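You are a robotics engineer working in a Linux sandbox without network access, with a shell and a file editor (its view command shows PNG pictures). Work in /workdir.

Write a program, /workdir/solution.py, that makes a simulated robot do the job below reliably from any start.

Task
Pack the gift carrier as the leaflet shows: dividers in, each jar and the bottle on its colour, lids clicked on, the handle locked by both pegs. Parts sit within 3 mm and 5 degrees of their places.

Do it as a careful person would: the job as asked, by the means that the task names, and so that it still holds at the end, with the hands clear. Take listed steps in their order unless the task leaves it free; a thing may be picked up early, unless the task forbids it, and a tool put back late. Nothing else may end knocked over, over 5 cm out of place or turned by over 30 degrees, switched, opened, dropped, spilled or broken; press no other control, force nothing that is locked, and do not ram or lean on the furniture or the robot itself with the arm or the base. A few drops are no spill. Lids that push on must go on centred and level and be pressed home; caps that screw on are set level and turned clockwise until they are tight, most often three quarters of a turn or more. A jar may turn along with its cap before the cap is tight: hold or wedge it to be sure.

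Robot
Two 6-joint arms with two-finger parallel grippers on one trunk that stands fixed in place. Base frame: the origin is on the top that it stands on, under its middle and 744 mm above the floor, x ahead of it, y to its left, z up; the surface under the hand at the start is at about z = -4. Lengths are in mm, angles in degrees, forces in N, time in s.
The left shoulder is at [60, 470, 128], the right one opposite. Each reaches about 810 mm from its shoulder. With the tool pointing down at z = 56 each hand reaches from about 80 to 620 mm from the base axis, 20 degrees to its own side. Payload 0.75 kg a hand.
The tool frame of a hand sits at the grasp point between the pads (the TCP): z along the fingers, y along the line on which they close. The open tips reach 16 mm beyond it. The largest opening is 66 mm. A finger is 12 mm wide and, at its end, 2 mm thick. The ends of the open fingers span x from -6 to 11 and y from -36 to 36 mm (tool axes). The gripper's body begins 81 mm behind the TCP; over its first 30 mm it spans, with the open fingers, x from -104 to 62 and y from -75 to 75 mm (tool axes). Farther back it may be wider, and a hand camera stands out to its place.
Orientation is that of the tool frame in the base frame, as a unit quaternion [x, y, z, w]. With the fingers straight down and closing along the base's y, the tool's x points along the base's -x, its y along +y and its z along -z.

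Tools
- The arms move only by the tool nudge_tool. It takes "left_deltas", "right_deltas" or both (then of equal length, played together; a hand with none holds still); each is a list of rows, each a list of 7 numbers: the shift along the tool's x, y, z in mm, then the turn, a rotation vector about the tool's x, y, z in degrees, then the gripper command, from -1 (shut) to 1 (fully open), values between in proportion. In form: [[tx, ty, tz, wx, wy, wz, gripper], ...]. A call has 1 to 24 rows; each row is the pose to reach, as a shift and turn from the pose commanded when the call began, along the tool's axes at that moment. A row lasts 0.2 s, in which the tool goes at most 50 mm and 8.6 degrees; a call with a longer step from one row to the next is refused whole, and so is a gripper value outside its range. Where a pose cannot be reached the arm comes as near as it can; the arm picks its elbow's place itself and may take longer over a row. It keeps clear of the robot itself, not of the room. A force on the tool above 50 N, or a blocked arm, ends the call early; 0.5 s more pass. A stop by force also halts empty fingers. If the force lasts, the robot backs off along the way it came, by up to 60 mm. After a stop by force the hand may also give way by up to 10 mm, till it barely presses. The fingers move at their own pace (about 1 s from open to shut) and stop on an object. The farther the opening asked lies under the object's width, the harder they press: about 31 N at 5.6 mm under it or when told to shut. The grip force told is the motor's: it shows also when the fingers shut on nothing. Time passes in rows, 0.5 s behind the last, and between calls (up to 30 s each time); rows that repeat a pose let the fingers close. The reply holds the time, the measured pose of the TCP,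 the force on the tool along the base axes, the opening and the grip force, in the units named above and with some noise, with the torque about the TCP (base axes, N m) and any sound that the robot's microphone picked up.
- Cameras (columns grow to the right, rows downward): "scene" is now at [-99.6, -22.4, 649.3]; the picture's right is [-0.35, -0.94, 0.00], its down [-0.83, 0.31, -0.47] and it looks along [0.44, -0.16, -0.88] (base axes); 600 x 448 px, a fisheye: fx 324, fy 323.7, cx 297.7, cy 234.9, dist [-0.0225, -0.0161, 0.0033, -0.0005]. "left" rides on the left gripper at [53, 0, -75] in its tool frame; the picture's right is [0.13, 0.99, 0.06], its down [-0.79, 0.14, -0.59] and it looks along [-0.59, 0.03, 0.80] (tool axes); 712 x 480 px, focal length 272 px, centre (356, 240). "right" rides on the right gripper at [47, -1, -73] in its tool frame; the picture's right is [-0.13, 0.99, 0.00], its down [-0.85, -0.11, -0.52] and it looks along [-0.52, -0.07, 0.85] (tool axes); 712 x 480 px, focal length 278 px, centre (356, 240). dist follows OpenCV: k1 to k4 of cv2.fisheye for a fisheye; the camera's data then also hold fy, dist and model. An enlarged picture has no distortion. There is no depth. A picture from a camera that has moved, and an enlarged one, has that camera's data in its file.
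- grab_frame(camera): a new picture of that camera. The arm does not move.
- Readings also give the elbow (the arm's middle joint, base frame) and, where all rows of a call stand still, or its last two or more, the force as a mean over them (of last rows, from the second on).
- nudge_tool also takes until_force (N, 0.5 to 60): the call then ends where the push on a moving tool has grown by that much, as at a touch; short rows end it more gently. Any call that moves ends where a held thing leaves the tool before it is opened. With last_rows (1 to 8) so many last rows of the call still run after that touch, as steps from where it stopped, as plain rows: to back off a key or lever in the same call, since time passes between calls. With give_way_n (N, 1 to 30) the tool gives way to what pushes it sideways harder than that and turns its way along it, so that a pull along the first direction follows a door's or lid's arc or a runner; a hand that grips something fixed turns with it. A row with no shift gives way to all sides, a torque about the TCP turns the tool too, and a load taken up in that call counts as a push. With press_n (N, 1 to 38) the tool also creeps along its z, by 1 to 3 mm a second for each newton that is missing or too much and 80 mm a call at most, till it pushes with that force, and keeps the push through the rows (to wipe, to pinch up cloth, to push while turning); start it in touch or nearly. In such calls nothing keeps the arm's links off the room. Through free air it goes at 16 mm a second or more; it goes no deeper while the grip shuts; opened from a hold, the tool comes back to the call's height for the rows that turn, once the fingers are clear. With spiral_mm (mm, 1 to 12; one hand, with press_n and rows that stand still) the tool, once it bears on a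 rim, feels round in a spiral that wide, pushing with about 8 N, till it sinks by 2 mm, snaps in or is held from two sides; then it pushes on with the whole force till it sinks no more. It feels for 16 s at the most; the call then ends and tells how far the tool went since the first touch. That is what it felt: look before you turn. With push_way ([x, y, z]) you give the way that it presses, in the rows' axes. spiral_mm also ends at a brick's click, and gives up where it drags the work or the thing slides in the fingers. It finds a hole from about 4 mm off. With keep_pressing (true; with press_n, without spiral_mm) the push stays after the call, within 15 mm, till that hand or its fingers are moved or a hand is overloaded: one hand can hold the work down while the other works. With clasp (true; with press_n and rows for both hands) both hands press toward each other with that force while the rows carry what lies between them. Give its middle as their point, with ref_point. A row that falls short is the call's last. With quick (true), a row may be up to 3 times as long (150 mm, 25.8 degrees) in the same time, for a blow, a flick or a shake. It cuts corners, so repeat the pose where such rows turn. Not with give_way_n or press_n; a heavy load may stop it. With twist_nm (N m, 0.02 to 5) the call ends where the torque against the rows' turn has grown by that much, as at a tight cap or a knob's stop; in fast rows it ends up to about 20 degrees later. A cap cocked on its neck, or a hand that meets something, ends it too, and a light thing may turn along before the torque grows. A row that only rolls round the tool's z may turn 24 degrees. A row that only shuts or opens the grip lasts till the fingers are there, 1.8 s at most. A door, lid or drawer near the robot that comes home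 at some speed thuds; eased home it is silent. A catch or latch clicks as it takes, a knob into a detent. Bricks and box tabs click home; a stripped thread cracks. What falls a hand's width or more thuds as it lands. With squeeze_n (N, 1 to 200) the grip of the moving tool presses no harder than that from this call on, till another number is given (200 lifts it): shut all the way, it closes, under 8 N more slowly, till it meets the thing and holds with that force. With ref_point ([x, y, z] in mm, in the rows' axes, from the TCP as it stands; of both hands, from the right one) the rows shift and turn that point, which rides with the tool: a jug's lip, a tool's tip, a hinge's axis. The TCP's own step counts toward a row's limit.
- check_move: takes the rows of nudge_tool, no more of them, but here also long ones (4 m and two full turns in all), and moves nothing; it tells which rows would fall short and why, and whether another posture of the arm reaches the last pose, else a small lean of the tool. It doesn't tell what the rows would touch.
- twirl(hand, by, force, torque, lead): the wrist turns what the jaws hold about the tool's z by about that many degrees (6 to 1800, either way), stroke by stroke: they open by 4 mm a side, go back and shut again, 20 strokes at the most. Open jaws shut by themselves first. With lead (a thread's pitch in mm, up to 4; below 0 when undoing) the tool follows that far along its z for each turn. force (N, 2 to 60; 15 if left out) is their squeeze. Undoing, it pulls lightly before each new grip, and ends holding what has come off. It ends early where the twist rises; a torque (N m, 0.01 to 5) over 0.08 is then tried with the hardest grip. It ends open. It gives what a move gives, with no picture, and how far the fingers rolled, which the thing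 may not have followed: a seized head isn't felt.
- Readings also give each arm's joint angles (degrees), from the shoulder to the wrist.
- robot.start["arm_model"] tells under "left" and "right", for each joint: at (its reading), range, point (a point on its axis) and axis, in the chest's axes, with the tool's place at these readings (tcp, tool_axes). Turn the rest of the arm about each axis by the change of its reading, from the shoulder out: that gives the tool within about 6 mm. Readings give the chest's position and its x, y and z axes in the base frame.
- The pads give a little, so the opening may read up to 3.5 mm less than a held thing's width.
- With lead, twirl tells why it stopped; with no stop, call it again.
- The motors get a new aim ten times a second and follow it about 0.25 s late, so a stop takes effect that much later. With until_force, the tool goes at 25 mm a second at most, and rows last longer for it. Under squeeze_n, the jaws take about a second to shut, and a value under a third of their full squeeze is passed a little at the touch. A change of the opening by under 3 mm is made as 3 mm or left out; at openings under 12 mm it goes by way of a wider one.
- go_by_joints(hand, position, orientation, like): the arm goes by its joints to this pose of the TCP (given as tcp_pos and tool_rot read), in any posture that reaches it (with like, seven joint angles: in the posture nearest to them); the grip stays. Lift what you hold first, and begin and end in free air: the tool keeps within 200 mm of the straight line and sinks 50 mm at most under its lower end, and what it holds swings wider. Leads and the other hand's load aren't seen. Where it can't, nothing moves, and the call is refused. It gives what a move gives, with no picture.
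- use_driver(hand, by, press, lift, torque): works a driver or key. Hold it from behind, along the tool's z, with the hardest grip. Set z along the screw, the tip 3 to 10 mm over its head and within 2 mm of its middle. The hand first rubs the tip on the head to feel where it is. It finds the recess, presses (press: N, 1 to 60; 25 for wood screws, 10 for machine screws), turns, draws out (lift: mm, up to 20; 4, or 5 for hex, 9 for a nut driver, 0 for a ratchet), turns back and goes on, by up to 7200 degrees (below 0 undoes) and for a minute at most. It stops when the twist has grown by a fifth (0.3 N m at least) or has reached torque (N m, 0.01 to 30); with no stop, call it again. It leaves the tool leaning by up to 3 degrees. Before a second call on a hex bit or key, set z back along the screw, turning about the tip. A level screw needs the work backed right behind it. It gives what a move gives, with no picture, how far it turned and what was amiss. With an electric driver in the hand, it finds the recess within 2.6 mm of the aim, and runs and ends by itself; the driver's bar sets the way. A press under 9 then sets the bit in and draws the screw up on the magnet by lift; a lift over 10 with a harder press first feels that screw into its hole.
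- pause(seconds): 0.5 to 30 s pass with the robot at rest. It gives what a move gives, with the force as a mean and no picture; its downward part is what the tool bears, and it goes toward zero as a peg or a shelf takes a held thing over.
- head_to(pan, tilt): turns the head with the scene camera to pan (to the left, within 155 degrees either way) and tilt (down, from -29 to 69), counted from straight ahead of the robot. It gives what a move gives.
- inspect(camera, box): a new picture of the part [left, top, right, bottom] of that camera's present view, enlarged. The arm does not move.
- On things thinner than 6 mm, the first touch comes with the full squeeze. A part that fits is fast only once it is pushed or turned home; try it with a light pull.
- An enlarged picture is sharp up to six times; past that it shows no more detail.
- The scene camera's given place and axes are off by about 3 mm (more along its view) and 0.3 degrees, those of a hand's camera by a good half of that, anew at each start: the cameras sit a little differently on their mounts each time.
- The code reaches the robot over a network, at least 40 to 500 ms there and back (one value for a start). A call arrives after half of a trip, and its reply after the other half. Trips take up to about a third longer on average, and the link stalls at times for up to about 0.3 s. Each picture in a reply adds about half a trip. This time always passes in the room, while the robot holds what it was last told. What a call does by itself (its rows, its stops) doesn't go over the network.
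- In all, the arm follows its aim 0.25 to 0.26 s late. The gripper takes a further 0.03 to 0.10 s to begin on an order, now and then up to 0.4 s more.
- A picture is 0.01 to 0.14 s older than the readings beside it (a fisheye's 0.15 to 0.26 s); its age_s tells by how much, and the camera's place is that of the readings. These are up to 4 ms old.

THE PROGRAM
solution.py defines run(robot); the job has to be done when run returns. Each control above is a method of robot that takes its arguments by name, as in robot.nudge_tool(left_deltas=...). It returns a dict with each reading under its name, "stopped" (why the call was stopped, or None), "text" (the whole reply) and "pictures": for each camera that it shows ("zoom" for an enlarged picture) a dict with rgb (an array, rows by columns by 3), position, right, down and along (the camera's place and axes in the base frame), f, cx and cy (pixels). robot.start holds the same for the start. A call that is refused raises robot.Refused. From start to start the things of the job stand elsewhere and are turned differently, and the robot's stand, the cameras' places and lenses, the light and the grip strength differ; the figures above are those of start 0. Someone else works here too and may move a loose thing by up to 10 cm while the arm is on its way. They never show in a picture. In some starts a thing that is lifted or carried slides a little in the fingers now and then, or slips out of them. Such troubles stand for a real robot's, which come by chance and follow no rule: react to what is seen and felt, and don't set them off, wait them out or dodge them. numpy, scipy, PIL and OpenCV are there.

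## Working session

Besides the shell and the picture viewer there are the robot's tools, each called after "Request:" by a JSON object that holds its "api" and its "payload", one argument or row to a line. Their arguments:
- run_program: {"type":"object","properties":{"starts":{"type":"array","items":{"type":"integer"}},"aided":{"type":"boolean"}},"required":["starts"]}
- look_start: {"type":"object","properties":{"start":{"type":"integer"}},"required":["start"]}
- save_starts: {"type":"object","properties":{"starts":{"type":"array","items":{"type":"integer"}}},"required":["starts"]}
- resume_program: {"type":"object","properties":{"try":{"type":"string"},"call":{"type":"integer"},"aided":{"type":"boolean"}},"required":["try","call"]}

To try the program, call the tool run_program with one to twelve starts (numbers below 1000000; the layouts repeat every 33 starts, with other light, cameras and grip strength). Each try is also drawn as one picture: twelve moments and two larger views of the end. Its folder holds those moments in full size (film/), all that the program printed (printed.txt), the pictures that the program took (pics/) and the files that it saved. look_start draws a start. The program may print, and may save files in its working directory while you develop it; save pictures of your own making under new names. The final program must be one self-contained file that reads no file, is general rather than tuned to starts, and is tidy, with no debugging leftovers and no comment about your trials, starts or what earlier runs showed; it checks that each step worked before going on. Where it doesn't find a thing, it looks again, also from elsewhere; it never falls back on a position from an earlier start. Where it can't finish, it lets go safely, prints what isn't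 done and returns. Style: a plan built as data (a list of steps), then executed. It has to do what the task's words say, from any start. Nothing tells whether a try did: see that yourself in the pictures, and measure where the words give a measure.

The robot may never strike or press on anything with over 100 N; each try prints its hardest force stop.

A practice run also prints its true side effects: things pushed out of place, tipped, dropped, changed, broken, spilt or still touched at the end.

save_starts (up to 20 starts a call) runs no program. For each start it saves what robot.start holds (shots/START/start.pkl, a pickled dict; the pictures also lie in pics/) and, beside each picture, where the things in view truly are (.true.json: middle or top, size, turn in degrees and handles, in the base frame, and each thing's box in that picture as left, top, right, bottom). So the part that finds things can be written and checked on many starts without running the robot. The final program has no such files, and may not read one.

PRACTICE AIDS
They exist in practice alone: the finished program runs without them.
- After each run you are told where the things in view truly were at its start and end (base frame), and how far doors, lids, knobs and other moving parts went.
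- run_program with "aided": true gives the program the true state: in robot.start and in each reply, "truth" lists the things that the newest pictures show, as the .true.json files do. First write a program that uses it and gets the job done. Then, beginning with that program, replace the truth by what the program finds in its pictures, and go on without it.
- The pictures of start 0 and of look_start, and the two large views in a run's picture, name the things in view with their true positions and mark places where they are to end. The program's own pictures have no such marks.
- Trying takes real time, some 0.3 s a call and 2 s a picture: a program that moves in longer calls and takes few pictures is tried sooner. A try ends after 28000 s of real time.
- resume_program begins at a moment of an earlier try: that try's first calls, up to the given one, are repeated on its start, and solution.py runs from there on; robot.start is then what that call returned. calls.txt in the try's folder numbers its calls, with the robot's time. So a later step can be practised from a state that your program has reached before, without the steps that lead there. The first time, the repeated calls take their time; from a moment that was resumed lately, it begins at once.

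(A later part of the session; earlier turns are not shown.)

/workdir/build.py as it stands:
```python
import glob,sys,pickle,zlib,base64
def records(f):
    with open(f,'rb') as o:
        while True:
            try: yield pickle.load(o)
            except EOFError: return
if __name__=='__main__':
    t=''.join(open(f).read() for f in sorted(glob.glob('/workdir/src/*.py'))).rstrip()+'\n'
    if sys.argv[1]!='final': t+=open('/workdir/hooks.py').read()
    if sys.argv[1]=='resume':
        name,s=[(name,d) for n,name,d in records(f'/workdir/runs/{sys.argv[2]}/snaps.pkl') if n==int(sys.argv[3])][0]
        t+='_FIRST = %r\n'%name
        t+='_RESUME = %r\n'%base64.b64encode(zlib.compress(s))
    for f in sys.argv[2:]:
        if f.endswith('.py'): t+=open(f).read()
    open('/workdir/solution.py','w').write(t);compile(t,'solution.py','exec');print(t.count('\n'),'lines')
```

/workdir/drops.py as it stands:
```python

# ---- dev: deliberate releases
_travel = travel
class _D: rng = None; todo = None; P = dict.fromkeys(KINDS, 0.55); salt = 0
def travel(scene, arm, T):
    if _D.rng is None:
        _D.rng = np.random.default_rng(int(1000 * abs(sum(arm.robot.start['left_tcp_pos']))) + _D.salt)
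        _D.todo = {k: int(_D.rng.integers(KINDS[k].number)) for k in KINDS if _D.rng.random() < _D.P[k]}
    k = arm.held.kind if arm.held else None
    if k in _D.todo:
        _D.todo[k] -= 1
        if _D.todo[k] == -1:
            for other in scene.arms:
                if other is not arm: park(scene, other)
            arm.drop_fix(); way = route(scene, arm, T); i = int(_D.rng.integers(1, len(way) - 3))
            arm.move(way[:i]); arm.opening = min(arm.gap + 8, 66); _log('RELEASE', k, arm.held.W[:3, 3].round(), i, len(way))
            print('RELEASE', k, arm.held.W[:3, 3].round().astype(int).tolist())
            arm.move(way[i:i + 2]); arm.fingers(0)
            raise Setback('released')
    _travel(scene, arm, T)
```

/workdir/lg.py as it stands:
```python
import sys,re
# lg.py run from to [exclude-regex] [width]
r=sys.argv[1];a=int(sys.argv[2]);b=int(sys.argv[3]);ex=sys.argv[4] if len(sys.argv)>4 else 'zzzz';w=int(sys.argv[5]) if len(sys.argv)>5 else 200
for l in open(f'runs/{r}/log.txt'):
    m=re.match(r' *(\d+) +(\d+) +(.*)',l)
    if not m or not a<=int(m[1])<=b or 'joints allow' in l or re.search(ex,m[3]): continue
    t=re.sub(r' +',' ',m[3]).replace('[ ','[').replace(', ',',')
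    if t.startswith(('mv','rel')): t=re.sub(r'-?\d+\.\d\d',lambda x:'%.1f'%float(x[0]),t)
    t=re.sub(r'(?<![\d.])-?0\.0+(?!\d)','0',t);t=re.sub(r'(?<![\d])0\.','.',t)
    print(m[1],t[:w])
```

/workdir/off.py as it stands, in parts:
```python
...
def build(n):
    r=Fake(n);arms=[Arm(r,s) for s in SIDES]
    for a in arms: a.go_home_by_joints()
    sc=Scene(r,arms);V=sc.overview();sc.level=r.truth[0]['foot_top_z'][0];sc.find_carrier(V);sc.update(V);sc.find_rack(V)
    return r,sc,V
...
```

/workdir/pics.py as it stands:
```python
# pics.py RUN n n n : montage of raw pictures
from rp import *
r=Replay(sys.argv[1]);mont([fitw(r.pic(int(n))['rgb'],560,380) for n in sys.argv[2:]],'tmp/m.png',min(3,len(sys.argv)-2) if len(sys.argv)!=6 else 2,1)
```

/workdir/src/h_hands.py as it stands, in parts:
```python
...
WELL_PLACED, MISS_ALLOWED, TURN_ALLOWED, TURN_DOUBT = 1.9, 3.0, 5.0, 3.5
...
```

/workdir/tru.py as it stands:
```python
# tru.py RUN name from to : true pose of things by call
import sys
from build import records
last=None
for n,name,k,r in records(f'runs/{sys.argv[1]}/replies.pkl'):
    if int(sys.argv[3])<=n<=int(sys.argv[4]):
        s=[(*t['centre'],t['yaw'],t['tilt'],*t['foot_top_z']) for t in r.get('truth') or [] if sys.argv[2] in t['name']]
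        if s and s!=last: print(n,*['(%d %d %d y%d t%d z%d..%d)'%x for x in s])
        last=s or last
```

Request:
{"api": "run_program", "payload": {
  "starts": [33,34,35,36,37,41,42,44,47,52],
  "aided": true
}}

```text
start 33: the program ran to its end; ended at 661 s after 366 calls; force stops 0; side effects: none; picture: runs/024_start33/film.png
truly, at the start (base frame, mm): gift carrier middle [211.0, -16.0, 17.0], turned -93.0 degrees; long divider middle [268.0, 279.0, 16.0], turned 70.0 degrees; short divider middle [231.0, 292.0, 16.0], turned 71.0 degrees; short divider middle [195.0, 306.0, 16.0], turned -111.0 degrees; star anise jar middle [299.0, -139.0, 26.0], turned -97.0 degrees; cinnamon jar middle [398.0, -411.0, 26.0], turned -76.0 degrees; clove jar middle [320.0, -195.0, 26.0], turned -51.0 degrees; cardamom jar middle [336.0, -359.0, 26.0], turned -23.0 degrees; coriander jar middle [343.0, -289.0, 26.0], turned -42.0 degrees; fish sauce bottle middle [424.0, -223.0, 42.0], turned -48.0 degrees; carrying handle middle [378.0, 134.0, 57.0], turned -98.0 degrees; locking peg middle [133.0, 255.0, 4.0], turned 108.0 degrees; locking peg middle [365.0, 312.0, 4.0], turned 64.0 degrees; jar lid middle [89.0, -142.0, 3.0], turned -64.0 degrees; jar lid middle [233.0, -222.0, 3.0], turned 32.0 degrees; jar lid middle [220.0, -282.0, 3.0], turned 111.0 degrees
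truly, at the end (base frame, mm): gift carrier middle [211.0, -17.0, 17.0], turned -93.0 degrees; long divider middle [210.0, -17.0, 22.0], turned 87.0 degrees; short divider middle [49.0, 212.0, 0.0], turned -90.0 degrees; short divider middle [209.0, -47.0, 22.0], turned 177.0 degrees; star anise jar middle [299.0, -139.0, 26.0], turned -97.0 degrees; cinnamon jar middle [398.0, -411.0, 26.0], turned -76.0 degrees; clove jar middle [320.0, -195.0, 26.0], turned -51.0 degrees; cardamom jar middle [336.0, -359.0, 26.0], turned -23.0 degrees; coriander jar middle [343.0, -289.0, 26.0], turned -42.0 degrees; fish sauce bottle middle [424.0, -223.0, 42.0], turned -48.0 degrees; carrying handle middle [378.0, 134.0, 57.0], turned -98.0 degrees; locking peg middle [133.0, 255.0, 4.0], turned 108.0 degrees; locking peg middle [365.0, 312.0, 4.0], turned 64.0 degrees; jar lid middle [89.0, -142.0, 3.0], turned -64.0 degrees; jar lid middle [233.0, -222.0, 3.0], turned 32.0 degrees; jar lid middle [220.0, -282.0, 3.0], turned 111.0 degrees
RELEASE short divider [238, 275, 60]
short divider 1: released
short divider 2: the short divider is not where it was seen
short divider 2: the short divider is not where it was seen
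short divider 2: the short divider is not where it was seen
short divider 2: the short divider is not where it was seen
short divider 2: the short divider is not where it was seen
short divider 2: the fingers did not shut on the short divider
short divider 2: the short divider is not where it was seen
short divider 2: the short divider is not where it was seen
Not done: short divider 2, jar 1, jar 2, jar 3, jar 4, jar 5, bottle, lid 1, lid 2, lid 3, lid 4, lid 5, check of the cells, handle, peg 1, peg 2, last check
calls 366 cpu 115

start 34: the program ran to its end; ended at 389 s after 260 calls; force stops 0; side effects: none; picture: runs/024_start34/film.png
truly, at the start (base frame, mm): gift carrier middle [297.0, 101.0, 15.0], turned 87.0 degrees; long divider middle [331.0, 333.0, 14.0], turned 92.0 degrees; short divider middle [292.0, 331.0, 14.0], turned 92.0 degrees; short divider middle [253.0, 329.0, 14.0], turned 92.0 degrees; star anise jar middle [342.0, -157.0, 23.0], turned -91.0 degrees; cinnamon jar middle [397.0, -216.0, 23.0], turned -173.0 degrees; clove jar middle [444.0, -125.0, 23.0], turned -151.0 degrees; cardamom jar middle [429.0, -322.0, 23.0], turned 113.0 degrees; coriander jar middle [370.0, -88.0, 23.0], turned -95.0 degrees; fish sauce bottle middle [321.0, -273.0, 39.0], turned 168.0 degrees; carrying handle middle [444.0, 208.0, 55.0], turned -100.0 degrees; locking peg middle [150.0, 329.0, 1.0], turned 84.0 degrees; locking peg middle [96.0, -224.0, 1.0], turned 13.0 degrees; jar lid middle [180.0, 55.0, 1.0], turned 55.0 degrees; jar lid middle [127.0, -90.0, 1.0], turned -5.0 degrees; jar lid middle [397.0, 421.0, 1.0], turned -98.0 degrees
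truly, at the end (base frame, mm): gift carrier middle [297.0, 101.0, 15.0], turned 87.0 degrees; long divider middle [297.0, 101.0, 20.0], turned 87.0 degrees; short divider middle [295.0, 71.0, 20.0], turned 177.0 degrees; short divider middle [89.0, 299.0, -3.0], turned -46.0 degrees; star anise jar middle [342.0, -157.0, 23.0], turned -91.0 degrees; cinnamon jar middle [397.0, -216.0, 23.0], turned -173.0 degrees; clove jar middle [444.0, -125.0, 23.0], turned -151.0 degrees; cardamom jar middle [429.0, -322.0, 23.0], turned 113.0 degrees; coriander jar middle [370.0, -88.0, 23.0], turned -95.0 degrees; fish sauce bottle middle [321.0, -273.0, 39.0], turned 168.0 degrees; carrying handle middle [444.0, 208.0, 55.0], turned -100.0 degrees; locking peg middle [150.0, 329.0, 1.0], turned 84.0 degrees; locking peg middle [96.0, -224.0, 1.0], turned 13.0 degrees; jar lid middle [180.0, 55.0, 1.0], turned 55.0 degrees; jar lid middle [127.0, -90.0, 1.0], turned -5.0 degrees; jar lid middle [397.0, 421.0, 1.0], turned -98.0 degrees
RELEASE short divider [309, 204, 54]
short divider 2: released
short divider 2: the short divider is not where it was seen
short divider 2: the short divider is not where it was seen
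short divider 2: the short divider is not where it was seen
short divider 2: the short divider is not where it was seen
short divider 2: the short divider is not where it was seen
short divider 2: the short divider is not where it was seen
short divider 2: the short divider is not where it was seen
Not done: short divider 2, jar 1, jar 2, jar 3, jar 4, jar 5, bottle, lid 1, lid 2, lid 3, lid 4, lid 5, check of the cells, handle, peg 1, peg 2, last check
calls 260 cpu 79

start 35: the program ran to its end; ended at 729 s after 269 calls; force stops 0; side effects: none; picture: runs/024_start35/film.png
truly, at the start (base frame, mm): gift carrier middle [204.0, -13.0, 20.0], turned -90.0 degrees; long divider middle [230.0, 261.0, 18.0], turned 80.0 degrees; short divider middle [188.0, 268.0, 18.0], turned 80.0 degrees; short divider middle [120.0, 284.0, 14.0], turned 81.0 degrees; star anise jar middle [327.0, -330.0, 29.0], turned -99.0 degrees; cinnamon jar middle [220.0, -179.0, 29.0], turned -167.0 degrees; clove jar middle [171.0, -360.0, 29.0], turned -109.0 degrees; cardamom jar middle [300.0, -260.0, 29.0], turned -100.0 degrees; coriander jar middle [238.0, -250.0, 29.0], turned 45.0 degrees; fish sauce bottle middle [297.0, -191.0, 46.0], turned -114.0 degrees; carrying handle middle [349.0, 116.0, 63.0], turned -95.0 degrees; locking peg middle [8.0, -148.0, 5.0], turned -156.0 degrees; locking peg middle [287.0, 309.0, 5.0], turned 84.0 degrees; jar lid middle [0.0, 343.0, 4.0], turned 117.0 degrees; jar lid middle [75.0, -238.0, 4.0], turned -100.0 degrees; jar lid middle [-74.0, -262.0, 4.0], turned -176.0 degrees
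truly, at the end (base frame, mm): gift carrier middle [204.0, -13.0, 20.0], turned -90.0 degrees; long divider middle [226.0, 30.0, 35.0], turned 87.0 degrees; short divider middle [188.0, 268.0, 18.0], turned 80.0 degrees; short divider middle [120.0, 284.0, 14.0], turned 81.0 degrees; star anise jar middle [327.0, -330.0, 29.0], turned -99.0 degrees; cinnamon jar middle [220.0, -179.0, 29.0], turned -167.0 degrees; clove jar middle [171.0, -360.0, 29.0], turned -109.0 degrees; cardamom jar middle [300.0, -260.0, 29.0], turned -100.0 degrees; coriander jar middle [238.0, -250.0, 29.0], turned 45.0 degrees; fish sauce bottle middle [297.0, -191.0, 46.0], turned -114.0 degrees; carrying handle middle [349.0, 116.0, 63.0], turned -95.0 degrees; locking peg middle [8.0, -148.0, 5.0], turned -156.0 degrees; locking peg middle [287.0, 309.0, 5.0], turned 84.0 degrees; jar lid middle [0.0, 343.0, 4.0], turned 117.0 degrees; jar lid middle [75.0, -238.0, 4.0], turned -100.0 degrees; jar lid middle [-74.0, -262.0, 4.0], turned -176.0 degrees
RELEASE long divider [229, 76, 60]
long divider: released
long divider: no long divider for it is to be seen
long divider: no long divider for it is to be seen
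long divider: no long divider for it is to be seen
long divider: no long divider for it is to be seen
long divider: no long divider for it is to be seen
long divider: no long divider for it is to be seen
long divider: no long divider for it is to be seen
Not done: long divider, short divider 1, short divider 2, jar 1, jar 2, jar 3, jar 4, jar 5, bottle, lid 1, lid 2, lid 3, lid 4, lid 5, check of the cells, handle, peg 1, peg 2, last check
calls 269 cpu 322

start 36: the program ran to its end; ended at 1096 s after 744 calls; force stops 0; side effects: none; picture: runs/024_start36/film.png
truly, at the start (base frame, mm): gift carrier middle [219.0, 52.0, 18.0], turned -99.0 degrees; long divider middle [219.0, 261.0, 17.0], turned 71.0 degrees; short divider middle [184.0, 273.0, 17.0], turned 71.0 degrees; short divider middle [149.0, 285.0, 17.0], turned 71.0 degrees; star anise jar middle [232.0, -289.0, 26.0], turned 19.0 degrees; cinnamon jar middle [413.0, -235.0, 26.0], turned -88.0 degrees; cardamom jar middle [404.0, -305.0, 26.0], turned -67.0 degrees; clove jar middle [270.0, -183.0, 26.0], turned -109.0 degrees; coriander jar middle [358.0, -133.0, 26.0], turned 169.0 degrees; fish sauce bottle middle [365.0, -395.0, 41.0], turned 129.0 degrees; carrying handle middle [406.0, 67.0, 56.0], turned -103.0 degrees; locking peg middle [96.0, -189.0, 5.0], turned -65.0 degrees; jar lid middle [173.0, -135.0, 5.0], turned 90.0 degrees; jar lid middle [315.0, 293.0, 5.0], turned -123.0 degrees; jar lid middle [64.0, -233.0, 5.0], turned 69.0 degrees; jar lid middle [391.0, -76.0, 5.0], turned 69.0 degrees
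truly, at the end (base frame, mm): gift carrier middle [220.0, 53.0, 18.0], turned -99.0 degrees; long divider middle [220.0, 53.0, 22.0], turned 81.0 degrees; short divider middle [224.0, 81.0, 22.0], turned -9.0 degrees; short divider middle [216.0, 26.0, 22.0], turned -9.0 degrees; star anise jar middle [200.0, 113.0, 35.0], turned 47.0 degrees; cinnamon jar middle [192.0, 58.0, 35.0], turned -89.0 degrees; cardamom jar middle [183.0, 3.0, 35.0], turned -147.0 degrees; clove jar middle [255.0, 103.0, 35.0], turned -80.0 degrees; coriander jar middle [239.0, -5.0, 35.0], turned 152.0 degrees; fish sauce bottle middle [247.0, 48.0, 50.0], turned -142.0 degrees; carrying handle middle [219.0, 53.0, 63.0], turned -99.0 degrees; locking peg middle [203.0, -55.0, 23.0], turned -99.0 degrees; locking peg middle [236.0, 161.0, 23.0], turned 81.0 degrees; jar lid middle [200.0, 113.0, 61.0], turned 63.0 degrees; jar lid middle [192.0, 58.0, 61.0], turned -147.0 degrees; jar lid middle [239.0, -5.0, 61.0], turned 18.0 degrees
RELEASE jar [372, -203, 77]
jar 1: released
jar 3: the jar does not go home
RELEASE bottle [359, -396, 37]
bottle: released
RELEASE lid [175, 41, 93]
lid 3: released
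The carrier is packed and its handle is locked.
calls 744 cpu 118

start 37: the program ran to its end; ended at 1141 s after 827 calls; force stops 0; side effects: none; picture: runs/024_start37/film.png
truly, at the start (base frame, mm): gift carrier middle [291.0, 27.0, 18.0], turned -92.0 degrees; long divider middle [236.0, 258.0, 17.0], turned 108.0 degrees; short divider middle [198.0, 245.0, 17.0], turned 108.0 degrees; short divider middle [160.0, 232.0, 17.0], turned 108.0 degrees; star anise jar middle [387.0, -262.0, 27.0], turned 162.0 degrees; cinnamon jar middle [363.0, -155.0, 27.0], turned -86.0 degrees; clove jar middle [444.0, -361.0, 27.0], turned -59.0 degrees; cardamom jar middle [449.0, -186.0, 27.0], turned 42.0 degrees; coriander jar middle [271.0, -283.0, 27.0], turned -94.0 degrees; fish sauce bottle middle [212.0, -359.0, 43.0], turned -11.0 degrees; carrying handle middle [396.0, 200.0, 59.0], turned -83.0 degrees; locking peg middle [443.0, -75.0, 4.0], turned 61.0 degrees; locking peg middle [192.0, -188.0, 4.0], turned 102.0 degrees; jar lid middle [112.0, -66.0, 3.0], turned -55.0 degrees; jar lid middle [472.0, 386.0, 3.0], turned -91.0 degrees; jar lid middle [84.0, -296.0, 3.0], turned 173.0 degrees
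truly, at the end (base frame, mm): gift carrier middle [291.0, 27.0, 18.0], turned -92.0 degrees; long divider middle [291.0, 27.0, 23.0], turned -92.0 degrees; short divider middle [292.0, 56.0, 23.0], turned 178.0 degrees; short divider middle [291.0, -3.0, 23.0], turned -2.0 degrees; star anise jar middle [263.0, 89.0, 37.0], turned -168.0 degrees; cinnamon jar middle [261.0, 28.0, 37.0], turned -95.0 degrees; clove jar middle [260.0, -32.0, 37.0], turned -30.0 degrees; cardamom jar middle [323.0, 86.0, 37.0], turned 33.0 degrees; coriander jar middle [319.0, -34.0, 37.0], turned -90.0 degrees; fish sauce bottle middle [321.0, 26.0, 53.0], turned 141.0 degrees; carrying handle middle [291.0, 27.0, 67.0], turned -92.0 degrees; locking peg middle [295.0, 145.0, 23.0], turned 88.0 degrees; locking peg middle [287.0, -91.0, 23.0], turned -92.0 degrees; jar lid middle [260.0, -32.0, 65.0], turned -90.0 degrees; jar lid middle [261.0, 28.0, 65.0], turned -139.0 degrees; jar lid middle [323.0, 86.0, 65.0], turned 22.0 degrees
RELEASE long divider [256, 216, 58]
long divider: released
short divider 1: the short divider is not where it was seen
RELEASE jar [303, -222, 58]
jar 4: released
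RELEASE bottle [329, -25, 85]
bottle: released
RELEASE peg [212, -196, 72]
peg 2: released
The carrier is packed and its handle is locked.
calls 827 cpu 154

start 41: the program ran to its end; ended at 413 s after 214 calls; force stops 0; side effects: none; picture: runs/024_start41/film.png
truly, at the start (base frame, mm): gift carrier middle [326.0, 40.0, 20.0], turned -96.0 degrees; long divider middle [366.0, 280.0, 19.0], turned 83.0 degrees; short divider middle [325.0, 285.0, 19.0], turned 83.0 degrees; short divider middle [284.0, 290.0, 19.0], turned 83.0 degrees; star anise jar middle [401.0, -291.0, 30.0], turned -113.0 degrees; cinnamon jar middle [265.0, -324.0, 30.0], turned -89.0 degrees; cardamom jar middle [378.0, -205.0, 30.0], turned -88.0 degrees; clove jar middle [325.0, -141.0, 30.0], turned -160.0 degrees; coriander jar middle [488.0, -257.0, 30.0], turned -90.0 degrees; fish sauce bottle middle [306.0, -237.0, 46.0], turned 7.0 degrees; carrying handle middle [432.0, 155.0, 62.0], turned -83.0 degrees; locking peg middle [135.0, -82.0, 6.0], turned 154.0 degrees; locking peg middle [433.0, -74.0, 6.0], turned -156.0 degrees; jar lid middle [258.0, 384.0, 6.0], turned -100.0 degrees; jar lid middle [241.0, -155.0, 6.0], turned -75.0 degrees; jar lid middle [104.0, -171.0, 6.0], turned -135.0 degrees
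truly, at the end (base frame, mm): gift carrier middle [326.0, 40.0, 20.0], turned -96.0 degrees; long divider middle [327.0, 39.0, 25.0], turned 84.0 degrees; short divider middle [323.0, 285.0, 19.0], turned 83.0 degrees; short divider middle [344.0, 112.0, 60.0], turned 142.0 degrees; star anise jar middle [401.0, -291.0, 30.0], turned -113.0 degrees; cinnamon jar middle [265.0, -324.0, 30.0], turned -89.0 degrees; cardamom jar middle [378.0, -205.0, 30.0], turned -88.0 degrees; clove jar middle [325.0, -141.0, 30.0], turned -160.0 degrees; coriander jar middle [488.0, -257.0, 30.0], turned -90.0 degrees; fish sauce bottle middle [306.0, -237.0, 46.0], turned 7.0 degrees; carrying handle middle [432.0, 155.0, 62.0], turned -83.0 degrees; locking peg middle [135.0, -82.0, 6.0], turned 154.0 degrees; locking peg middle [433.0, -74.0, 6.0], turned -156.0 degrees; jar lid middle [258.0, 384.0, 6.0], turned -100.0 degrees; jar lid middle [241.0, -155.0, 6.0], turned -75.0 degrees; jar lid middle [104.0, -171.0, 6.0], turned -135.0 degrees
RELEASE short divider [344, 118, 60]
short divider 1: released
short divider 1: the fingers did not shut on the short divider
short divider 1: the short divider is not where it was seen
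short divider 1: the fingers did not shut on the short divider
short divider 1: the fingers did not shut on the short divider
short divider 1: the fingers did not shut on the short divider
short divider 1: the fingers did not shut on the short divider
short divider 1: the fingers did not shut on the short divider
Not done: short divider 1, short divider 2, jar 1, jar 2, jar 3, jar 4, jar 5, bottle, lid 1, lid 2, lid 3, lid 4, lid 5, check of the cells, handle, peg 1, peg 2, last check
calls 214 cpu 140

start 42: the program ran to its end; ended at 1578 s after 1501 calls; force stops 0; side effects: none; picture: runs/024_start42/film.png
truly, at the start (base frame, mm): gift carrier middle [273.0, 31.0, 16.0], turned -85.0 degrees; long divider middle [339.0, 266.0, 15.0], turned 79.0 degrees; short divider middle [300.0, 274.0, 15.0], turned 79.0 degrees; short divider middle [261.0, 281.0, 15.0], turned 79.0 degrees; star anise jar middle [448.0, -347.0, 25.0], turned -86.0 degrees; cinnamon jar middle [176.0, -246.0, 25.0], turned 16.0 degrees; clove jar middle [295.0, -179.0, 25.0], turned 9.0 degrees; cardamom jar middle [312.0, -297.0, 25.0], turned -93.0 degrees; coriander jar middle [426.0, -223.0, 25.0], turned -153.0 degrees; fish sauce bottle middle [353.0, -251.0, 41.0], turned 22.0 degrees; carrying handle middle [424.0, 153.0, 57.0], turned -100.0 degrees; locking peg middle [195.0, 415.0, 2.0], turned 21.0 degrees; locking peg middle [240.0, -195.0, 2.0], turned 17.0 degrees; jar lid middle [142.0, -165.0, 1.0], turned 58.0 degrees; jar lid middle [502.0, 304.0, 1.0], turned -93.0 degrees; jar lid middle [172.0, -345.0, 1.0], turned -69.0 degrees
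truly, at the end (base frame, mm): gift carrier middle [273.0, 31.0, 16.0], turned -85.0 degrees; long divider middle [274.0, 31.0, 21.0], turned 95.0 degrees; short divider middle [277.0, 1.0, 21.0], turned -175.0 degrees; short divider middle [271.0, 62.0, 21.0], turned -175.0 degrees; star anise jar middle [237.0, 87.0, 35.0], turned -42.0 degrees; cinnamon jar middle [243.0, 28.0, 35.0], turned -2.0 degrees; clove jar middle [248.0, -32.0, 35.0], turned 14.0 degrees; cardamom jar middle [301.0, 98.0, 35.0], turned -106.0 degrees; coriander jar middle [308.0, -26.0, 35.0], turned -148.0 degrees; fish sauce bottle middle [302.0, 34.0, 51.0], turned 34.0 degrees; carrying handle middle [424.0, 153.0, 57.0], turned -100.0 degrees; locking peg middle [195.0, 415.0, 2.0], turned 21.0 degrees; locking peg middle [240.0, -195.0, 2.0], turned 17.0 degrees; jar lid middle [337.0, -177.0, 1.0], turned 128.0 degrees; jar lid middle [243.0, 28.0, 63.0], turned 134.0 degrees; jar lid middle [308.0, -26.0, 63.0], turned -140.0 degrees
RELEASE lid [202, -37, 86]
lid 2: released
lid 5: the lid does not go in
lid 5: the lid does not go in
lid 5: the lid does not go in
lid 5: the lid does not go in
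lid 5: the lid does not go in
lid 5: the lid does not go in
lid 5: the lid does not go in
lid 5: the lid does not go in
Not done: lid 5, check of the cells, handle, peg 1, peg 2, last check
calls 1501 cpu 115

start 44: the program ran to its end; ended at 415 s after 242 calls; force stops 0; side effects: none; picture: runs/024_start44/film.png
truly, at the start (base frame, mm): gift carrier middle [286.0, 71.0, 11.0], turned -104.0 degrees; long divider middle [374.0, 271.0, 10.0], turned 73.0 degrees; short divider middle [338.0, 282.0, 10.0], turned 73.0 degrees; short divider middle [302.0, 293.0, 10.0], turned 73.0 degrees; star anise jar middle [361.0, -352.0, 19.0], turned -158.0 degrees; cinnamon jar middle [390.0, -231.0, 19.0], turned 120.0 degrees; clove jar middle [320.0, -217.0, 19.0], turned -68.0 degrees; cardamom jar middle [206.0, -345.0, 19.0], turned 170.0 degrees; coriander jar middle [326.0, -118.0, 19.0], turned 110.0 degrees; fish sauce bottle middle [410.0, -147.0, 34.0], turned 71.0 degrees; carrying handle middle [440.0, 203.0, 49.0], turned -104.0 degrees; locking peg middle [200.0, 297.0, -2.0], turned -30.0 degrees; locking peg middle [361.0, 387.0, -2.0], turned -135.0 degrees; jar lid middle [178.0, -102.0, -3.0], turned -76.0 degrees; jar lid middle [145.0, -176.0, -3.0], turned -169.0 degrees; jar lid middle [65.0, -214.0, -3.0], turned -62.0 degrees
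truly, at the end (base frame, mm): gift carrier middle [286.0, 70.0, 11.0], turned -104.0 degrees; long divider middle [286.0, 70.0, 16.0], turned 76.0 degrees; short divider middle [279.0, 43.0, 16.0], turned -14.0 degrees; short divider middle [298.0, 242.0, 18.0], turned 88.0 degrees; star anise jar middle [361.0, -352.0, 19.0], turned -158.0 degrees; cinnamon jar middle [390.0, -231.0, 19.0], turned 120.0 degrees; clove jar middle [320.0, -217.0, 19.0], turned -68.0 degrees; cardamom jar middle [206.0, -345.0, 19.0], turned 170.0 degrees; coriander jar middle [326.0, -118.0, 19.0], turned 110.0 degrees; fish sauce bottle middle [410.0, -147.0, 34.0], turned 71.0 degrees; carrying handle middle [441.0, 202.0, 49.0], turned -105.0 degrees; locking peg middle [200.0, 297.0, -2.0], turned -30.0 degrees; locking peg middle [361.0, 387.0, -2.0], turned -135.0 degrees; jar lid middle [178.0, -102.0, -3.0], turned -76.0 degrees; jar lid middle [145.0, -176.0, -3.0], turned -169.0 degrees; jar lid middle [65.0, -214.0, -3.0], turned -62.0 degrees
RELEASE short divider [304, 265, 54]
short divider 2: released
short divider 2: the short divider is not where it was seen
short divider 2: the short divider is not where it was seen
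short divider 2: the fingers did not shut on the short divider
short divider 2: the fingers did not shut on the short divider
short divider 2: the short divider is not where it was seen
short divider 2: the fingers did not shut on the short divider
short divider 2: the short divider is not where it was seen
Not done: short divider 2, jar 1, jar 2, jar 3, jar 4, jar 5, bottle, lid 1, lid 2, lid 3, lid 4, lid 5, check of the cells, handle, peg 1, peg 2, last check
calls 242 cpu 53

start 47: the program ran to its end; ended at 1316 s after 796 calls; force stops 0; side effects: none; picture: runs/024_start47/film.png
truly, at the start (base frame, mm): gift carrier middle [268.0, 5.0, 15.0], turned -97.0 degrees; long divider middle [306.0, 219.0, 14.0], turned 84.0 degrees; short divider middle [268.0, 223.0, 14.0], turned 84.0 degrees; short divider middle [231.0, 227.0, 14.0], turned 84.0 degrees; star anise jar middle [367.0, -247.0, 24.0], turned -120.0 degrees; cinnamon jar middle [281.0, -334.0, 24.0], turned -132.0 degrees; clove jar middle [382.0, -147.0, 24.0], turned -30.0 degrees; cardamom jar middle [280.0, -224.0, 24.0], turned -155.0 degrees; coriander jar middle [225.0, -174.0, 24.0], turned -85.0 degrees; fish sauce bottle middle [168.0, -378.0, 39.0], turned 145.0 degrees; carrying handle middle [396.0, 133.0, 54.0], turned -107.0 degrees; locking peg middle [100.0, 295.0, 2.0], turned 138.0 degrees; locking peg middle [322.0, 360.0, 2.0], turned 112.0 degrees; jar lid middle [101.0, -107.0, 2.0], turned -110.0 degrees; jar lid middle [189.0, -285.0, 2.0], turned -89.0 degrees; jar lid middle [88.0, -286.0, 2.0], turned 5.0 degrees
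truly, at the end (base frame, mm): gift carrier middle [268.0, 5.0, 15.0], turned -96.0 degrees; long divider middle [268.0, 5.0, 20.0], turned 84.0 degrees; short divider middle [265.0, -23.0, 20.0], turned 173.0 degrees; short divider middle [271.0, 32.0, 20.0], turned 174.0 degrees; star anise jar middle [246.0, 64.0, 33.0], turned -111.0 degrees; cinnamon jar middle [240.0, 8.0, 33.0], turned -130.0 degrees; clove jar middle [234.0, -49.0, 33.0], turned -40.0 degrees; cardamom jar middle [304.0, 53.0, 33.0], turned -153.0 degrees; coriander jar middle [290.0, -54.0, 33.0], turned -129.0 degrees; fish sauce bottle middle [296.0, 2.0, 48.0], turned 112.0 degrees; carrying handle middle [396.0, 133.0, 54.0], turned -107.0 degrees; locking peg middle [100.0, 295.0, 2.0], turned 138.0 degrees; locking peg middle [322.0, 360.0, 2.0], turned 112.0 degrees; jar lid middle [240.0, 8.0, 59.0], turned -158.0 degrees; jar lid middle [234.0, -49.0, 59.0], turned -113.0 degrees; jar lid middle [304.0, 53.0, 59.0], turned 99.0 degrees
jar 5: the jar is not where it was seen
RELEASE bottle [211, -294, 86]
bottle: released
lid 4: jar 4 is 2.4 mm and 0.0 degrees off its place
lid 5: jar 5 is 2.0 mm and 0.0 degrees off its place
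jar 5: the left arm was stopped: stopped in row 6 (left hand): the held thing left the tool; the commanded pose is now the measured one
jar 5: no jar for it is to be seen
jar 5: no jar for it is to be seen
jar 5: no jar for it is to be seen
jar 5: no jar for it is to be seen
jar 5: no jar for it is to be seen
jar 5: no jar for it is to be seen
Not done: jar 5, check of the cells, handle, peg 1, peg 2, last check
calls 796 cpu 188

start 52: the program ran to its end; ended at 816 s after 624 calls; force stops 0; side effects: none; picture: runs/024_start52/film.png
truly, at the start (base frame, mm): gift carrier middle [205.0, -24.0, 17.0], turned 83.0 degrees; long divider middle [199.0, 261.0, 16.0], turned 142.0 degrees; short divider middle [173.0, 228.0, 16.0], turned 142.0 degrees; short divider middle [146.0, 195.0, 16.0], turned 142.0 degrees; star anise jar middle [408.0, -164.0, 26.0], turned -75.0 degrees; cinnamon jar middle [271.0, -176.0, 26.0], turned -88.0 degrees; clove jar middle [289.0, -275.0, 26.0], turned 110.0 degrees; cardamom jar middle [404.0, -319.0, 26.0], turned -76.0 degrees; coriander jar middle [246.0, -390.0, 26.0], turned -69.0 degrees; fish sauce bottle middle [341.0, -156.0, 43.0], turned -38.0 degrees; carrying handle middle [322.0, 203.0, 60.0], turned -82.0 degrees; locking peg middle [46.0, 314.0, 2.0], turned 22.0 degrees; locking peg middle [110.0, -309.0, 2.0], turned -177.0 degrees; jar lid middle [72.0, -204.0, 2.0], turned -75.0 degrees; jar lid middle [148.0, -254.0, 2.0], turned -112.0 degrees; jar lid middle [365.0, 378.0, 2.0], turned 17.0 degrees
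truly, at the end (base frame, mm): gift carrier middle [205.0, -25.0, 17.0], turned 83.0 degrees; long divider middle [205.0, -25.0, 22.0], turned 83.0 degrees; short divider middle [200.0, -56.0, 22.0], turned 173.0 degrees; short divider middle [208.0, 6.0, 22.0], turned 173.0 degrees; star anise jar middle [228.0, -93.0, 37.0], turned 8.0 degrees; cinnamon jar middle [236.0, -31.0, 37.0], turned -103.0 degrees; clove jar middle [243.0, 36.0, 37.0], turned 111.0 degrees; cardamom jar middle [166.0, -85.0, 37.0], turned -54.0 degrees; coriander jar middle [181.0, 41.0, 37.0], turned -91.0 degrees; fish sauce bottle middle [172.0, -22.0, 54.0], turned -52.0 degrees; carrying handle middle [322.0, 203.0, 60.0], turned -82.0 degrees; locking peg middle [46.0, 314.0, 2.0], turned 22.0 degrees; locking peg middle [110.0, -309.0, 2.0], turned -177.0 degrees; jar lid middle [228.0, -93.0, 67.0], turned -113.0 degrees; jar lid middle [236.0, -31.0, 67.0], turned -134.0 degrees; jar lid middle [243.0, 36.0, 67.0], turned -51.0 degrees
RELEASE lid [221, -69, 104]
lid 4: released
lid 5: the lid is not where it was seen
lid 5: the lid is not where it was seen
lid 5: the lid is not where it was seen
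lid 5: the lid is not where it was seen
lid 5: the lid is not where it was seen
lid 5: the lid is not where it was seen
lid 5: the lid is not where it was seen
lid 5: the lid is not where it was seen
Not done: lid 5, check of the cells, handle, peg 1, peg 2, last check
calls 624 cpu 106
```

```bash
cd /workdir && python3 tru.py 024_start34 short 118 185 | sed 's/(295 [^)]*)//' | tr '\n' ' '; echo; python3 lg.py 024_start34 128 150 '>watch|scene|search' 170 | head -24;  python3 tru.py 024_start33 short 130 215 | sed 's/(2[01][0-9] -4[^)]*)//' | tr '\n' ' '
```

```text
118  (252 329 14 y93 t0 z-3..30) 120  (252 329 14 y93 t0 z-3..30) 121  (252 329 14 y93 t0 z-3..30) 136  (253 329 42 y93 t0 z26..59) 137  (307 201 73 y149 t0 z56..89) 138  (301 186 40 y150 t90 z36..44) 155  (302 186 40 y150 t90 z36..44) 159  (301 186 40 y151 t90 z36..44) 160  (301 187 69 y150 t90 z65..73) 161  (58 240 28 y-92 t1 z11..45) 164  (58 237 14 y-91 t1 z-3..32) 165  (58 236 15 y-91 t1 z-3..33) 166  (69 238 -3 y-92 t90 z-7..1) 167  (69 237 -3 y-91 t90 z-7..1) 
128 fit [128] short divider .87/111 | short divider[-1.8 2.3 1.3 0 0 .3] tool[0 0 1.2 0 0 0]
128 fit [128] short divider .87/111 | short divider[.1 0 .2 0 0 0] tool[0 0 .2 0 -.1 0]
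129 fit [128] lid .87/34 | lid[-.9 .3 0 0 0 0]
129 fit [128,129] peg .82/151 | peg[0 .1 -.4 0 0 .2]
130 mv 2 [251.6 362.9 49.5] miss [-.3 .6 -.9] [.1 .1 .1] gap 19.8
131 mv 4 [251.6 362.9 29.4] miss [1.2 -.3 -.1] [-.1 -.1 .3] gap 19.8
132 mv 1 [251.6 362.9 29.4] miss [-.8 .1 -.6] [.1 0 -.1] gap 19.8
133 mv 1 [251.6 362.9 29.4] miss [-.9 .6 -.6] [0 .1 .2] gap 19.8
134 mv 1 [251.6 362.9 29.4] miss [-1.2 .6 -.7] [0 .1 .2] gap 19.8
135 fingers 0 7.1
136 mv 6 [250.8 363.3 58.6] miss [.5 -.3 -1.4] [0 .2 .3] gap 7.1
136 >slot_in left
137 mv 11 [283.7 218.5 91.1] miss [-1.5 1.8 -2.3] [0 .1 0] gap 7.1
137 RELEASE short divider [309.00 204.00 54.00] 11 17
138 mv 2 [279.6 177.2 91.1] miss [-1.2 -1.0 2.6] [-.2 0 -.2] gap 15.1
139 fingers 0 0
139 SETBACK released
139 >recover
140 mv 16 [310.0 325.0 320.0] miss [.7 1.2 .7] [.3 .2 .5] gap 0
148 fit [144,145,147,148] carrier .73/789 | carrier[-.2 .2 0 0 0 0]
148 >perform short divider 2
148 >take left short divider@[302,200,52] cost 7.9 tilt 48 [60.0,240.0] q[-67,22,101,25,89,41]
149 mv 20 [268.7 202.2 103.7] miss [-.1 .1 -.6] [.1 0 .2] gap 60.0
149 >locate left short divider@[302,200,52]
130 (261 304 17 y73 t90 z13..21)  131 (261 304 17 y73 t90 z13..21)  132 (261 304 17 y73 t90 z13..21)  133 (261 304 17 y73 t90 z13..21)  134 (261 304 17 y73 t90 z13..21)  135 (261 304 17 y73 t90 z13..21)  139 (261 304 17 y73 t90 z13..21)  142 (261 304 17 y73 t90 z13..21)  155 (261 303 46 y74 t90 z42..50)  156 (59 182 15 y0 t90 z10..19)  157 (59 181 14 y0 t90 z10..18)  159 (59 181 0 y1 t90 z-4..4)  170 (60 181 0 y1 t90 z-4..4)  171 (60 182 29 y1 t91 z25..33)  172 (56 215 31 y-90 t2 z14..49)  175 (60 211 17 y-90 t0 z0..34)  176 (60 211 17 y-90 t0 z0..33)  177 (49 211 0 y-88 t90 z-4..4)  197 (50 212 28 y-88 t90 z24..32)  198 (59 212 32 y-91 t1 z15..49)  201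 (60 211 18 y-90 t0 z1..35)  203 (53 210 0 y-93 t90 z-4..4)  
```

```bash
cd /workdir && cp -r src tmp/src_v3
cat src/c_sweep.py; sed -n 1,132p src/b_shapes.py; grep -n "^def \|^[A-Z]" src/a_geom.py
```

```text
# ---------------------------------------------------------------- sweeping the table for a shape

TABLE = np.array([[-140.0, -620.0], [720.0, 620.0]])
WAYS = 12


class Chart:
    """The edges in pictures taken from one place, by their direction, as they fall on the table."""

    def __init__(self, views, level):
        self.views, self.level, self.eye = views, level, views[0].frame.W[:3, 3]
        x, y = np.meshgrid(*(np.arange(*span) for span in TABLE.T), indexing="ij")
        ground = np.stack([x, y, np.full(x.shape, level)], -1)
        strength, angle = np.zeros((2, *x.shape), np.float32)
        for view in views:
            uv = view.project(ground)
            seen = cv2.erode(view.shows(uv).astype(np.uint8), np.ones((5, 5))) > 0
            colour = cv2.GaussianBlur(np.log(view.sample(uv) + 20), (0, 0), 0.7)
            colour = 2 * colour - colour.mean(2, keepdims=True)
            gx, gy = (cv2.Sobel(colour, -1, *order) / 4 for order in ((0, 1), (1, 0)))
            power = (gx ** 2 + gy ** 2).mean(2)
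            strength[seen] = (power / (power + 0.13 ** 2))[seen]
            angle[seen] = np.arctan2(2 * (gx * gy).sum(2), (gx ** 2 - gy ** 2).sum(2))[seen]
        near = cv2.getStructuringElement(cv2.MORPH_ELLIPSE, (5, 5))
        maps = np.array([cv2.dilate(strength * np.maximum(-np.cos(angle - 2 * np.pi * k / WAYS), 0) ** 3, near)
                         for k in range(WAYS)])
        self.maps = maps - 0.6 * np.roll(maps, WAYS // 2, axis=0)
        self.maps[:, [0, -1]] = self.maps[:, :, [0, -1]] = 0

    def cast(self, points):
        """Where points appear on the chart, and how much they are enlarged there."""
        larger = (self.eye[2] - self.level) / np.maximum(self.eye[2] - points[:, 2:], 20)
        return self.eye[:2] + (points[:, :2] - self.eye[:2]) * larger - TABLE[0], larger

    def erase(self, thing):
        """Take the edges of a known thing off the chart."""
        mask = np.zeros(self.maps.shape[1:], np.uint8)
        for block in thing.shape.blocks():
            at = self.cast(apply(thing.W, block))[0][:, ::-1].round().astype(np.int32)
            cv2.fillConvexPoly(mask, cv2.convexHull(at), 1)
        self.maps[:, cv2.dilate(mask, np.ones((7, 7))) > 0] = 0.25

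    def erase_edges(self, thing, others):
        """Take only the outlines of a known thing off the chart, so that what lies on it still shows."""
        mask = np.zeros(self.maps.shape[1:], np.uint8)
        for view in self.views:
            points, tangents, _ = visible_edges(view, thing, others)
            ends = np.stack([self.cast(points + way * tangents)[0][:, ::-1] for way in (-3, 3)], 1)
            cv2.polylines(mask, list(ends.round().astype(np.int32)), False, 1, 5)
        self.maps[:, mask > 0] = np.minimum(self.maps[:, mask > 0], 0.3)

    def sweep(self, shape, rests, count, cell=160, step=3):
        """The likeliest poses of a shape that lies on the table in one of the given ways."""
        found, moves = [], np.arange(-cell / 2, cell / 2, step)
        _, rows, columns = self.maps.shape
        busy = self.maps.max(0) > 0.5
        middles = [TABLE[0] + (i, j) + cell / 2
                   for i in range(0, rows - cell, cell) for j in range(60, columns - cell, cell)
                   if busy[i:i + cell + 30, j - 20:j + cell + 20].sum() > 300]
        for middle, rest in itertools.product(middles, rests):
            T = shift(*middle, self.level) @ rest
            eye = apply(inv(T), self.eye)
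            points, tangents, _ = shape.edges(eye)
            some = np.linspace(0, len(points) - 1, 110).astype(int)
            some = some[~shape.hides(eye, points[some], -0.25)]
            at, larger = self.cast(apply(T, points[some]))
            way = self.cast(apply(T, points[some] + tangents[some]))[0] - at
            way = np.round(np.arctan2(way[:, 1], way[:, 0]) * WAYS / np.pi).astype(int) % WAYS
            i = np.clip(at[:, :1] + larger * moves + 0.5, 0, rows - 1).astype(int) + rows * way[:, None]
            j = np.clip(at[:, 1:] + larger * moves + 0.5, 0, columns - 1).astype(int)
            score = self.maps.take(columns * i[:, :, None] + j[:, None]).mean(0)
            for a, b in np.argwhere((score >= cv2.dilate(score, np.ones((7, 7)))) & (score > 0.38)):
                found.append((score[a, b], moves[[a, b]], T))
        best = []
        for score, move, T in sorted(found, key=lambda entry: -entry[0]):
            T = shift(*move) @ T
            if all(norm(T[:3, 3] - B[:3, 3]) > 8 or norm(T[:3, :3] - B[:3, :3]) > 0.5 for _, B in best):
                best.append((score, T))
                if len(best) == count:
                    break
        return best


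def turned(period, step, rest=np.eye(4)):
    return [pose(rz(a)) @ rest for a in np.arange(0, period, step)]


# ---------------------------------------------------------------- shapes of the parts

SQUARE = ((-1, -1), (1, -1), (1, 1), (-1, 1))


class Shape:
    """Edges to look for, and boxes and drums that hide what is behind them.

    A loop that runs anticlockwise has polarity +1 if it is brighter inside."""

    def __init__(self, step=4.0):
        self.step = step
        self.points, self.tangents = np.zeros((0, 3)), np.zeros((0, 3))
        self.polarity = np.zeros(0)
        self.boxes = np.zeros((0, 2, 3))
        self.drums = np.zeros((0, 3))
        self.flanks = np.zeros((0, 3))
        self.glass = np.zeros((0, 3))
        self.paint = np.zeros((0, 3))

    def add(self, points, tangents, polarity):
        self.points = np.vstack([self.points, points])
        self.tangents = np.vstack([self.tangents, np.broadcast_to(tangents, points.shape)])
        self.polarity = np.append(self.polarity, np.full(len(points), polarity))

    def line(self, a, b, polarity=0, step=None):
        a, b = np.array(a, float), np.array(b, float)
        n = max(2, round(norm(b - a) / (step or self.step)))
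        t = (np.arange(n) + 1) / (n + 1)
        self.add(a + t[:, None] * (b - a), unit(b - a), polarity)

    def loop(self, corners, polarity=0, step=None):
        for a, b in zip(corners, [*corners[1:], corners[0]]):
            self.line(a, b, polarity, step)

    def rectangle(self, x0, x1, y0, y1, z, polarity=0, step=None):
        self.loop([(x0, y0, z), (x1, y0, z), (x1, y1, z), (x0, y1, z)], polarity, step)

    def circle(self, radius, z, polarity=0, centre=(0, 0), n=32):
        a = (np.arange(n) + 0.5) * 2 * np.pi / n
        out = np.stack([np.cos(a), np.sin(a), 0 * a], 1)
        self.add(radius * out + [*centre, z], np.cross(EZ, out), polarity)

    def prism(self, outline, half):
        """The edges of an outline in x and z that is drawn out along y."""
        for y in (-half, half):
            self.loop([(x, y, z) for x, z in outline])
        for x, z in outline:
            self.line((x, -half, z), (x, half, z), step=2)

    def hole(self, x, z, half, polarity=0):
        self.loop([(x, half * a, z + half * b) for a, b in SQUARE], polarity, 2.5)

    def box(self, x0, x1, y0, y1, z0, z1):
        corners = np.sort([[x0, y0, z0], [x1, y1, z1]], axis=0)
        self.boxes = np.concatenate([self.boxes, corners[None]])

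    def drum(self, radius, z0, z1, flanks=True):
        self.drums = np.vstack([self.drums, [radius, z0, z1]])
        if flanks:
            self.flanks = np.vstack([self.flanks, [radius, z0, z1]])

    def scaled(self, k):
        other = Shape()
        other.tangents, other.polarity = self.tangents, self.polarity
        for name in ("points", "boxes", "drums", "flanks", "glass", "paint"):
            setattr(other, name, getattr(self, name) * k)
        return other

    def edges(self, eye):
        """Points, tangents and polarities, with the drums' outlines as seen from eye."""
        points, tangents, polarity = [self.points], [self.tangents], [self.polarity]
        far, bearing = np.hypot(eye[0], eye[1]), np.arctan2(eye[1], eye[0])
        for radius, z0, z1 in self.flanks:
            if far > 1.15 * radius:
                z = np.linspace(z0, z1, max(4, int((z1 - z0) / 4)) + 2)[1:-1]
                for side in (-1, 1):
                    a = bearing + side * np.arccos(radius / far)
                    points.append(np.stack([0 * z + radius * np.cos(a), 0 * z + radius * np.sin(a), z], 1))
                    tangents.append(np.tile(EZ, (len(z), 1)))
                    polarity.append(0 * z)
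        return np.vstack(points), np.vstack(tangents), np.concatenate(polarity)

    def hides(self, eye, points, grow):
        """Which of the points lie behind this shape, made larger by grow."""
        d = points - eye + 1e-9
        hidden = np.zeros(len(points), bool)
        if len(self.boxes):
            a = (self.boxes[:, 0] - grow - eye)[:, :, None] / d.T
            b = (self.boxes[:, 1] + grow - eye)[:, :, None] / d.T
            enter, leave = np.minimum(a, b).max(1), np.maximum(a, b).min(1)
            hidden |= ((enter < leave) & (enter < 1) & (leave > 0)).any(0)
        for radius, z0, z1 in self.drums:
            a, b = (z0 - grow - eye[2]) / d[:, 2], (z1 + grow - eye[2]) / d[:, 2]
            dd = (d[:, :2] ** 2).sum(1)
            mid = -(d[:, :2] @ eye[:2]) / dd
            half = np.sqrt(np.maximum(mid ** 2 - (eye[:2] @ eye[:2] - (radius + grow) ** 2) / dd, 0))
            enter = np.maximum(np.minimum(a, b), mid - half)
            leave = np.minimum(np.maximum(a, b), mid + half)
            hidden |= (enter < leave) & (enter < 1) & (leave > 0)
        return hidden

    def distance(self, points):
        """How far the points are from this shape; below zero inside it."""
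        nearest = np.full(len(points), np.inf)
        across = np.hypot(points[:, 0], points[:, 1])
        gaps = [np.maximum(low - points, points - high).T for low, high in self.boxes]
        gaps += [np.array([across - r, np.maximum(z0 - points[:, 2], points[:, 2] - z1)])
                 for r, z0, z1 in (*self.drums, *self.glass)]
        for gap in gaps:
            nearest = np.minimum(nearest, norm(np.maximum(gap, 0), axis=0) + np.minimum(gap.max(0), 0))
        return nearest

    def blocks(self):
        """The corners of the convex pieces."""
        return [patch(*box.T) for box in self.boxes] + [band(r, zs) for r, *zs in (*self.drums, *self.glass)]

    def bounds(self):
        ends = np.vstack([*self.boxes, *([(-r, -r, z0), (r, r, z1)] for r, z0, z1 in (*self.drums, *self.glass))])
        return np.array([ends.min(0), ends.max(0)])

    def laid(self, R, height=0.0):
        """The pose in which it has this attitude, its middle over the origin and its lowest point at a height."""
        middle = R @ self.bounds().mean(0)
        return pose(R, (-middle[0], -middle[1], height - (np.vstack(self.blocks()) @ R[2]).min()))

    def corners(self):
        return np.array(list(itertools.product(*self.bounds().T)))


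RIM, FLOOR, SOCKET_END, PEG_HOLE = 44.0, 10.0, 119.0, 28.6
CARD_SLOPE = np.tan(30 * RAD)
16:RAD = np.pi / 180
17:EX, EZ = np.eye(3)[[0, 2]]
22:def rot(vector):
27:def rotvec(R):
31:def rx(a):
35:def ry(a):
39:def rz(a):
43:def pose(R=None, p=(0, 0, 0)):
51:def shift(x=0.0, y=0.0, z=0.0):
55:def apply(T, points):
59:def twist(x):
64:def between(A, B):
70:def heading(T):
74:def lean(T):
78:def wrap(a, period=360.0):
82:def unit(v):
86:def rigid(T):
92:def straight(A, B, step, turn=5.0):
99:def spread(*sigmas):
```

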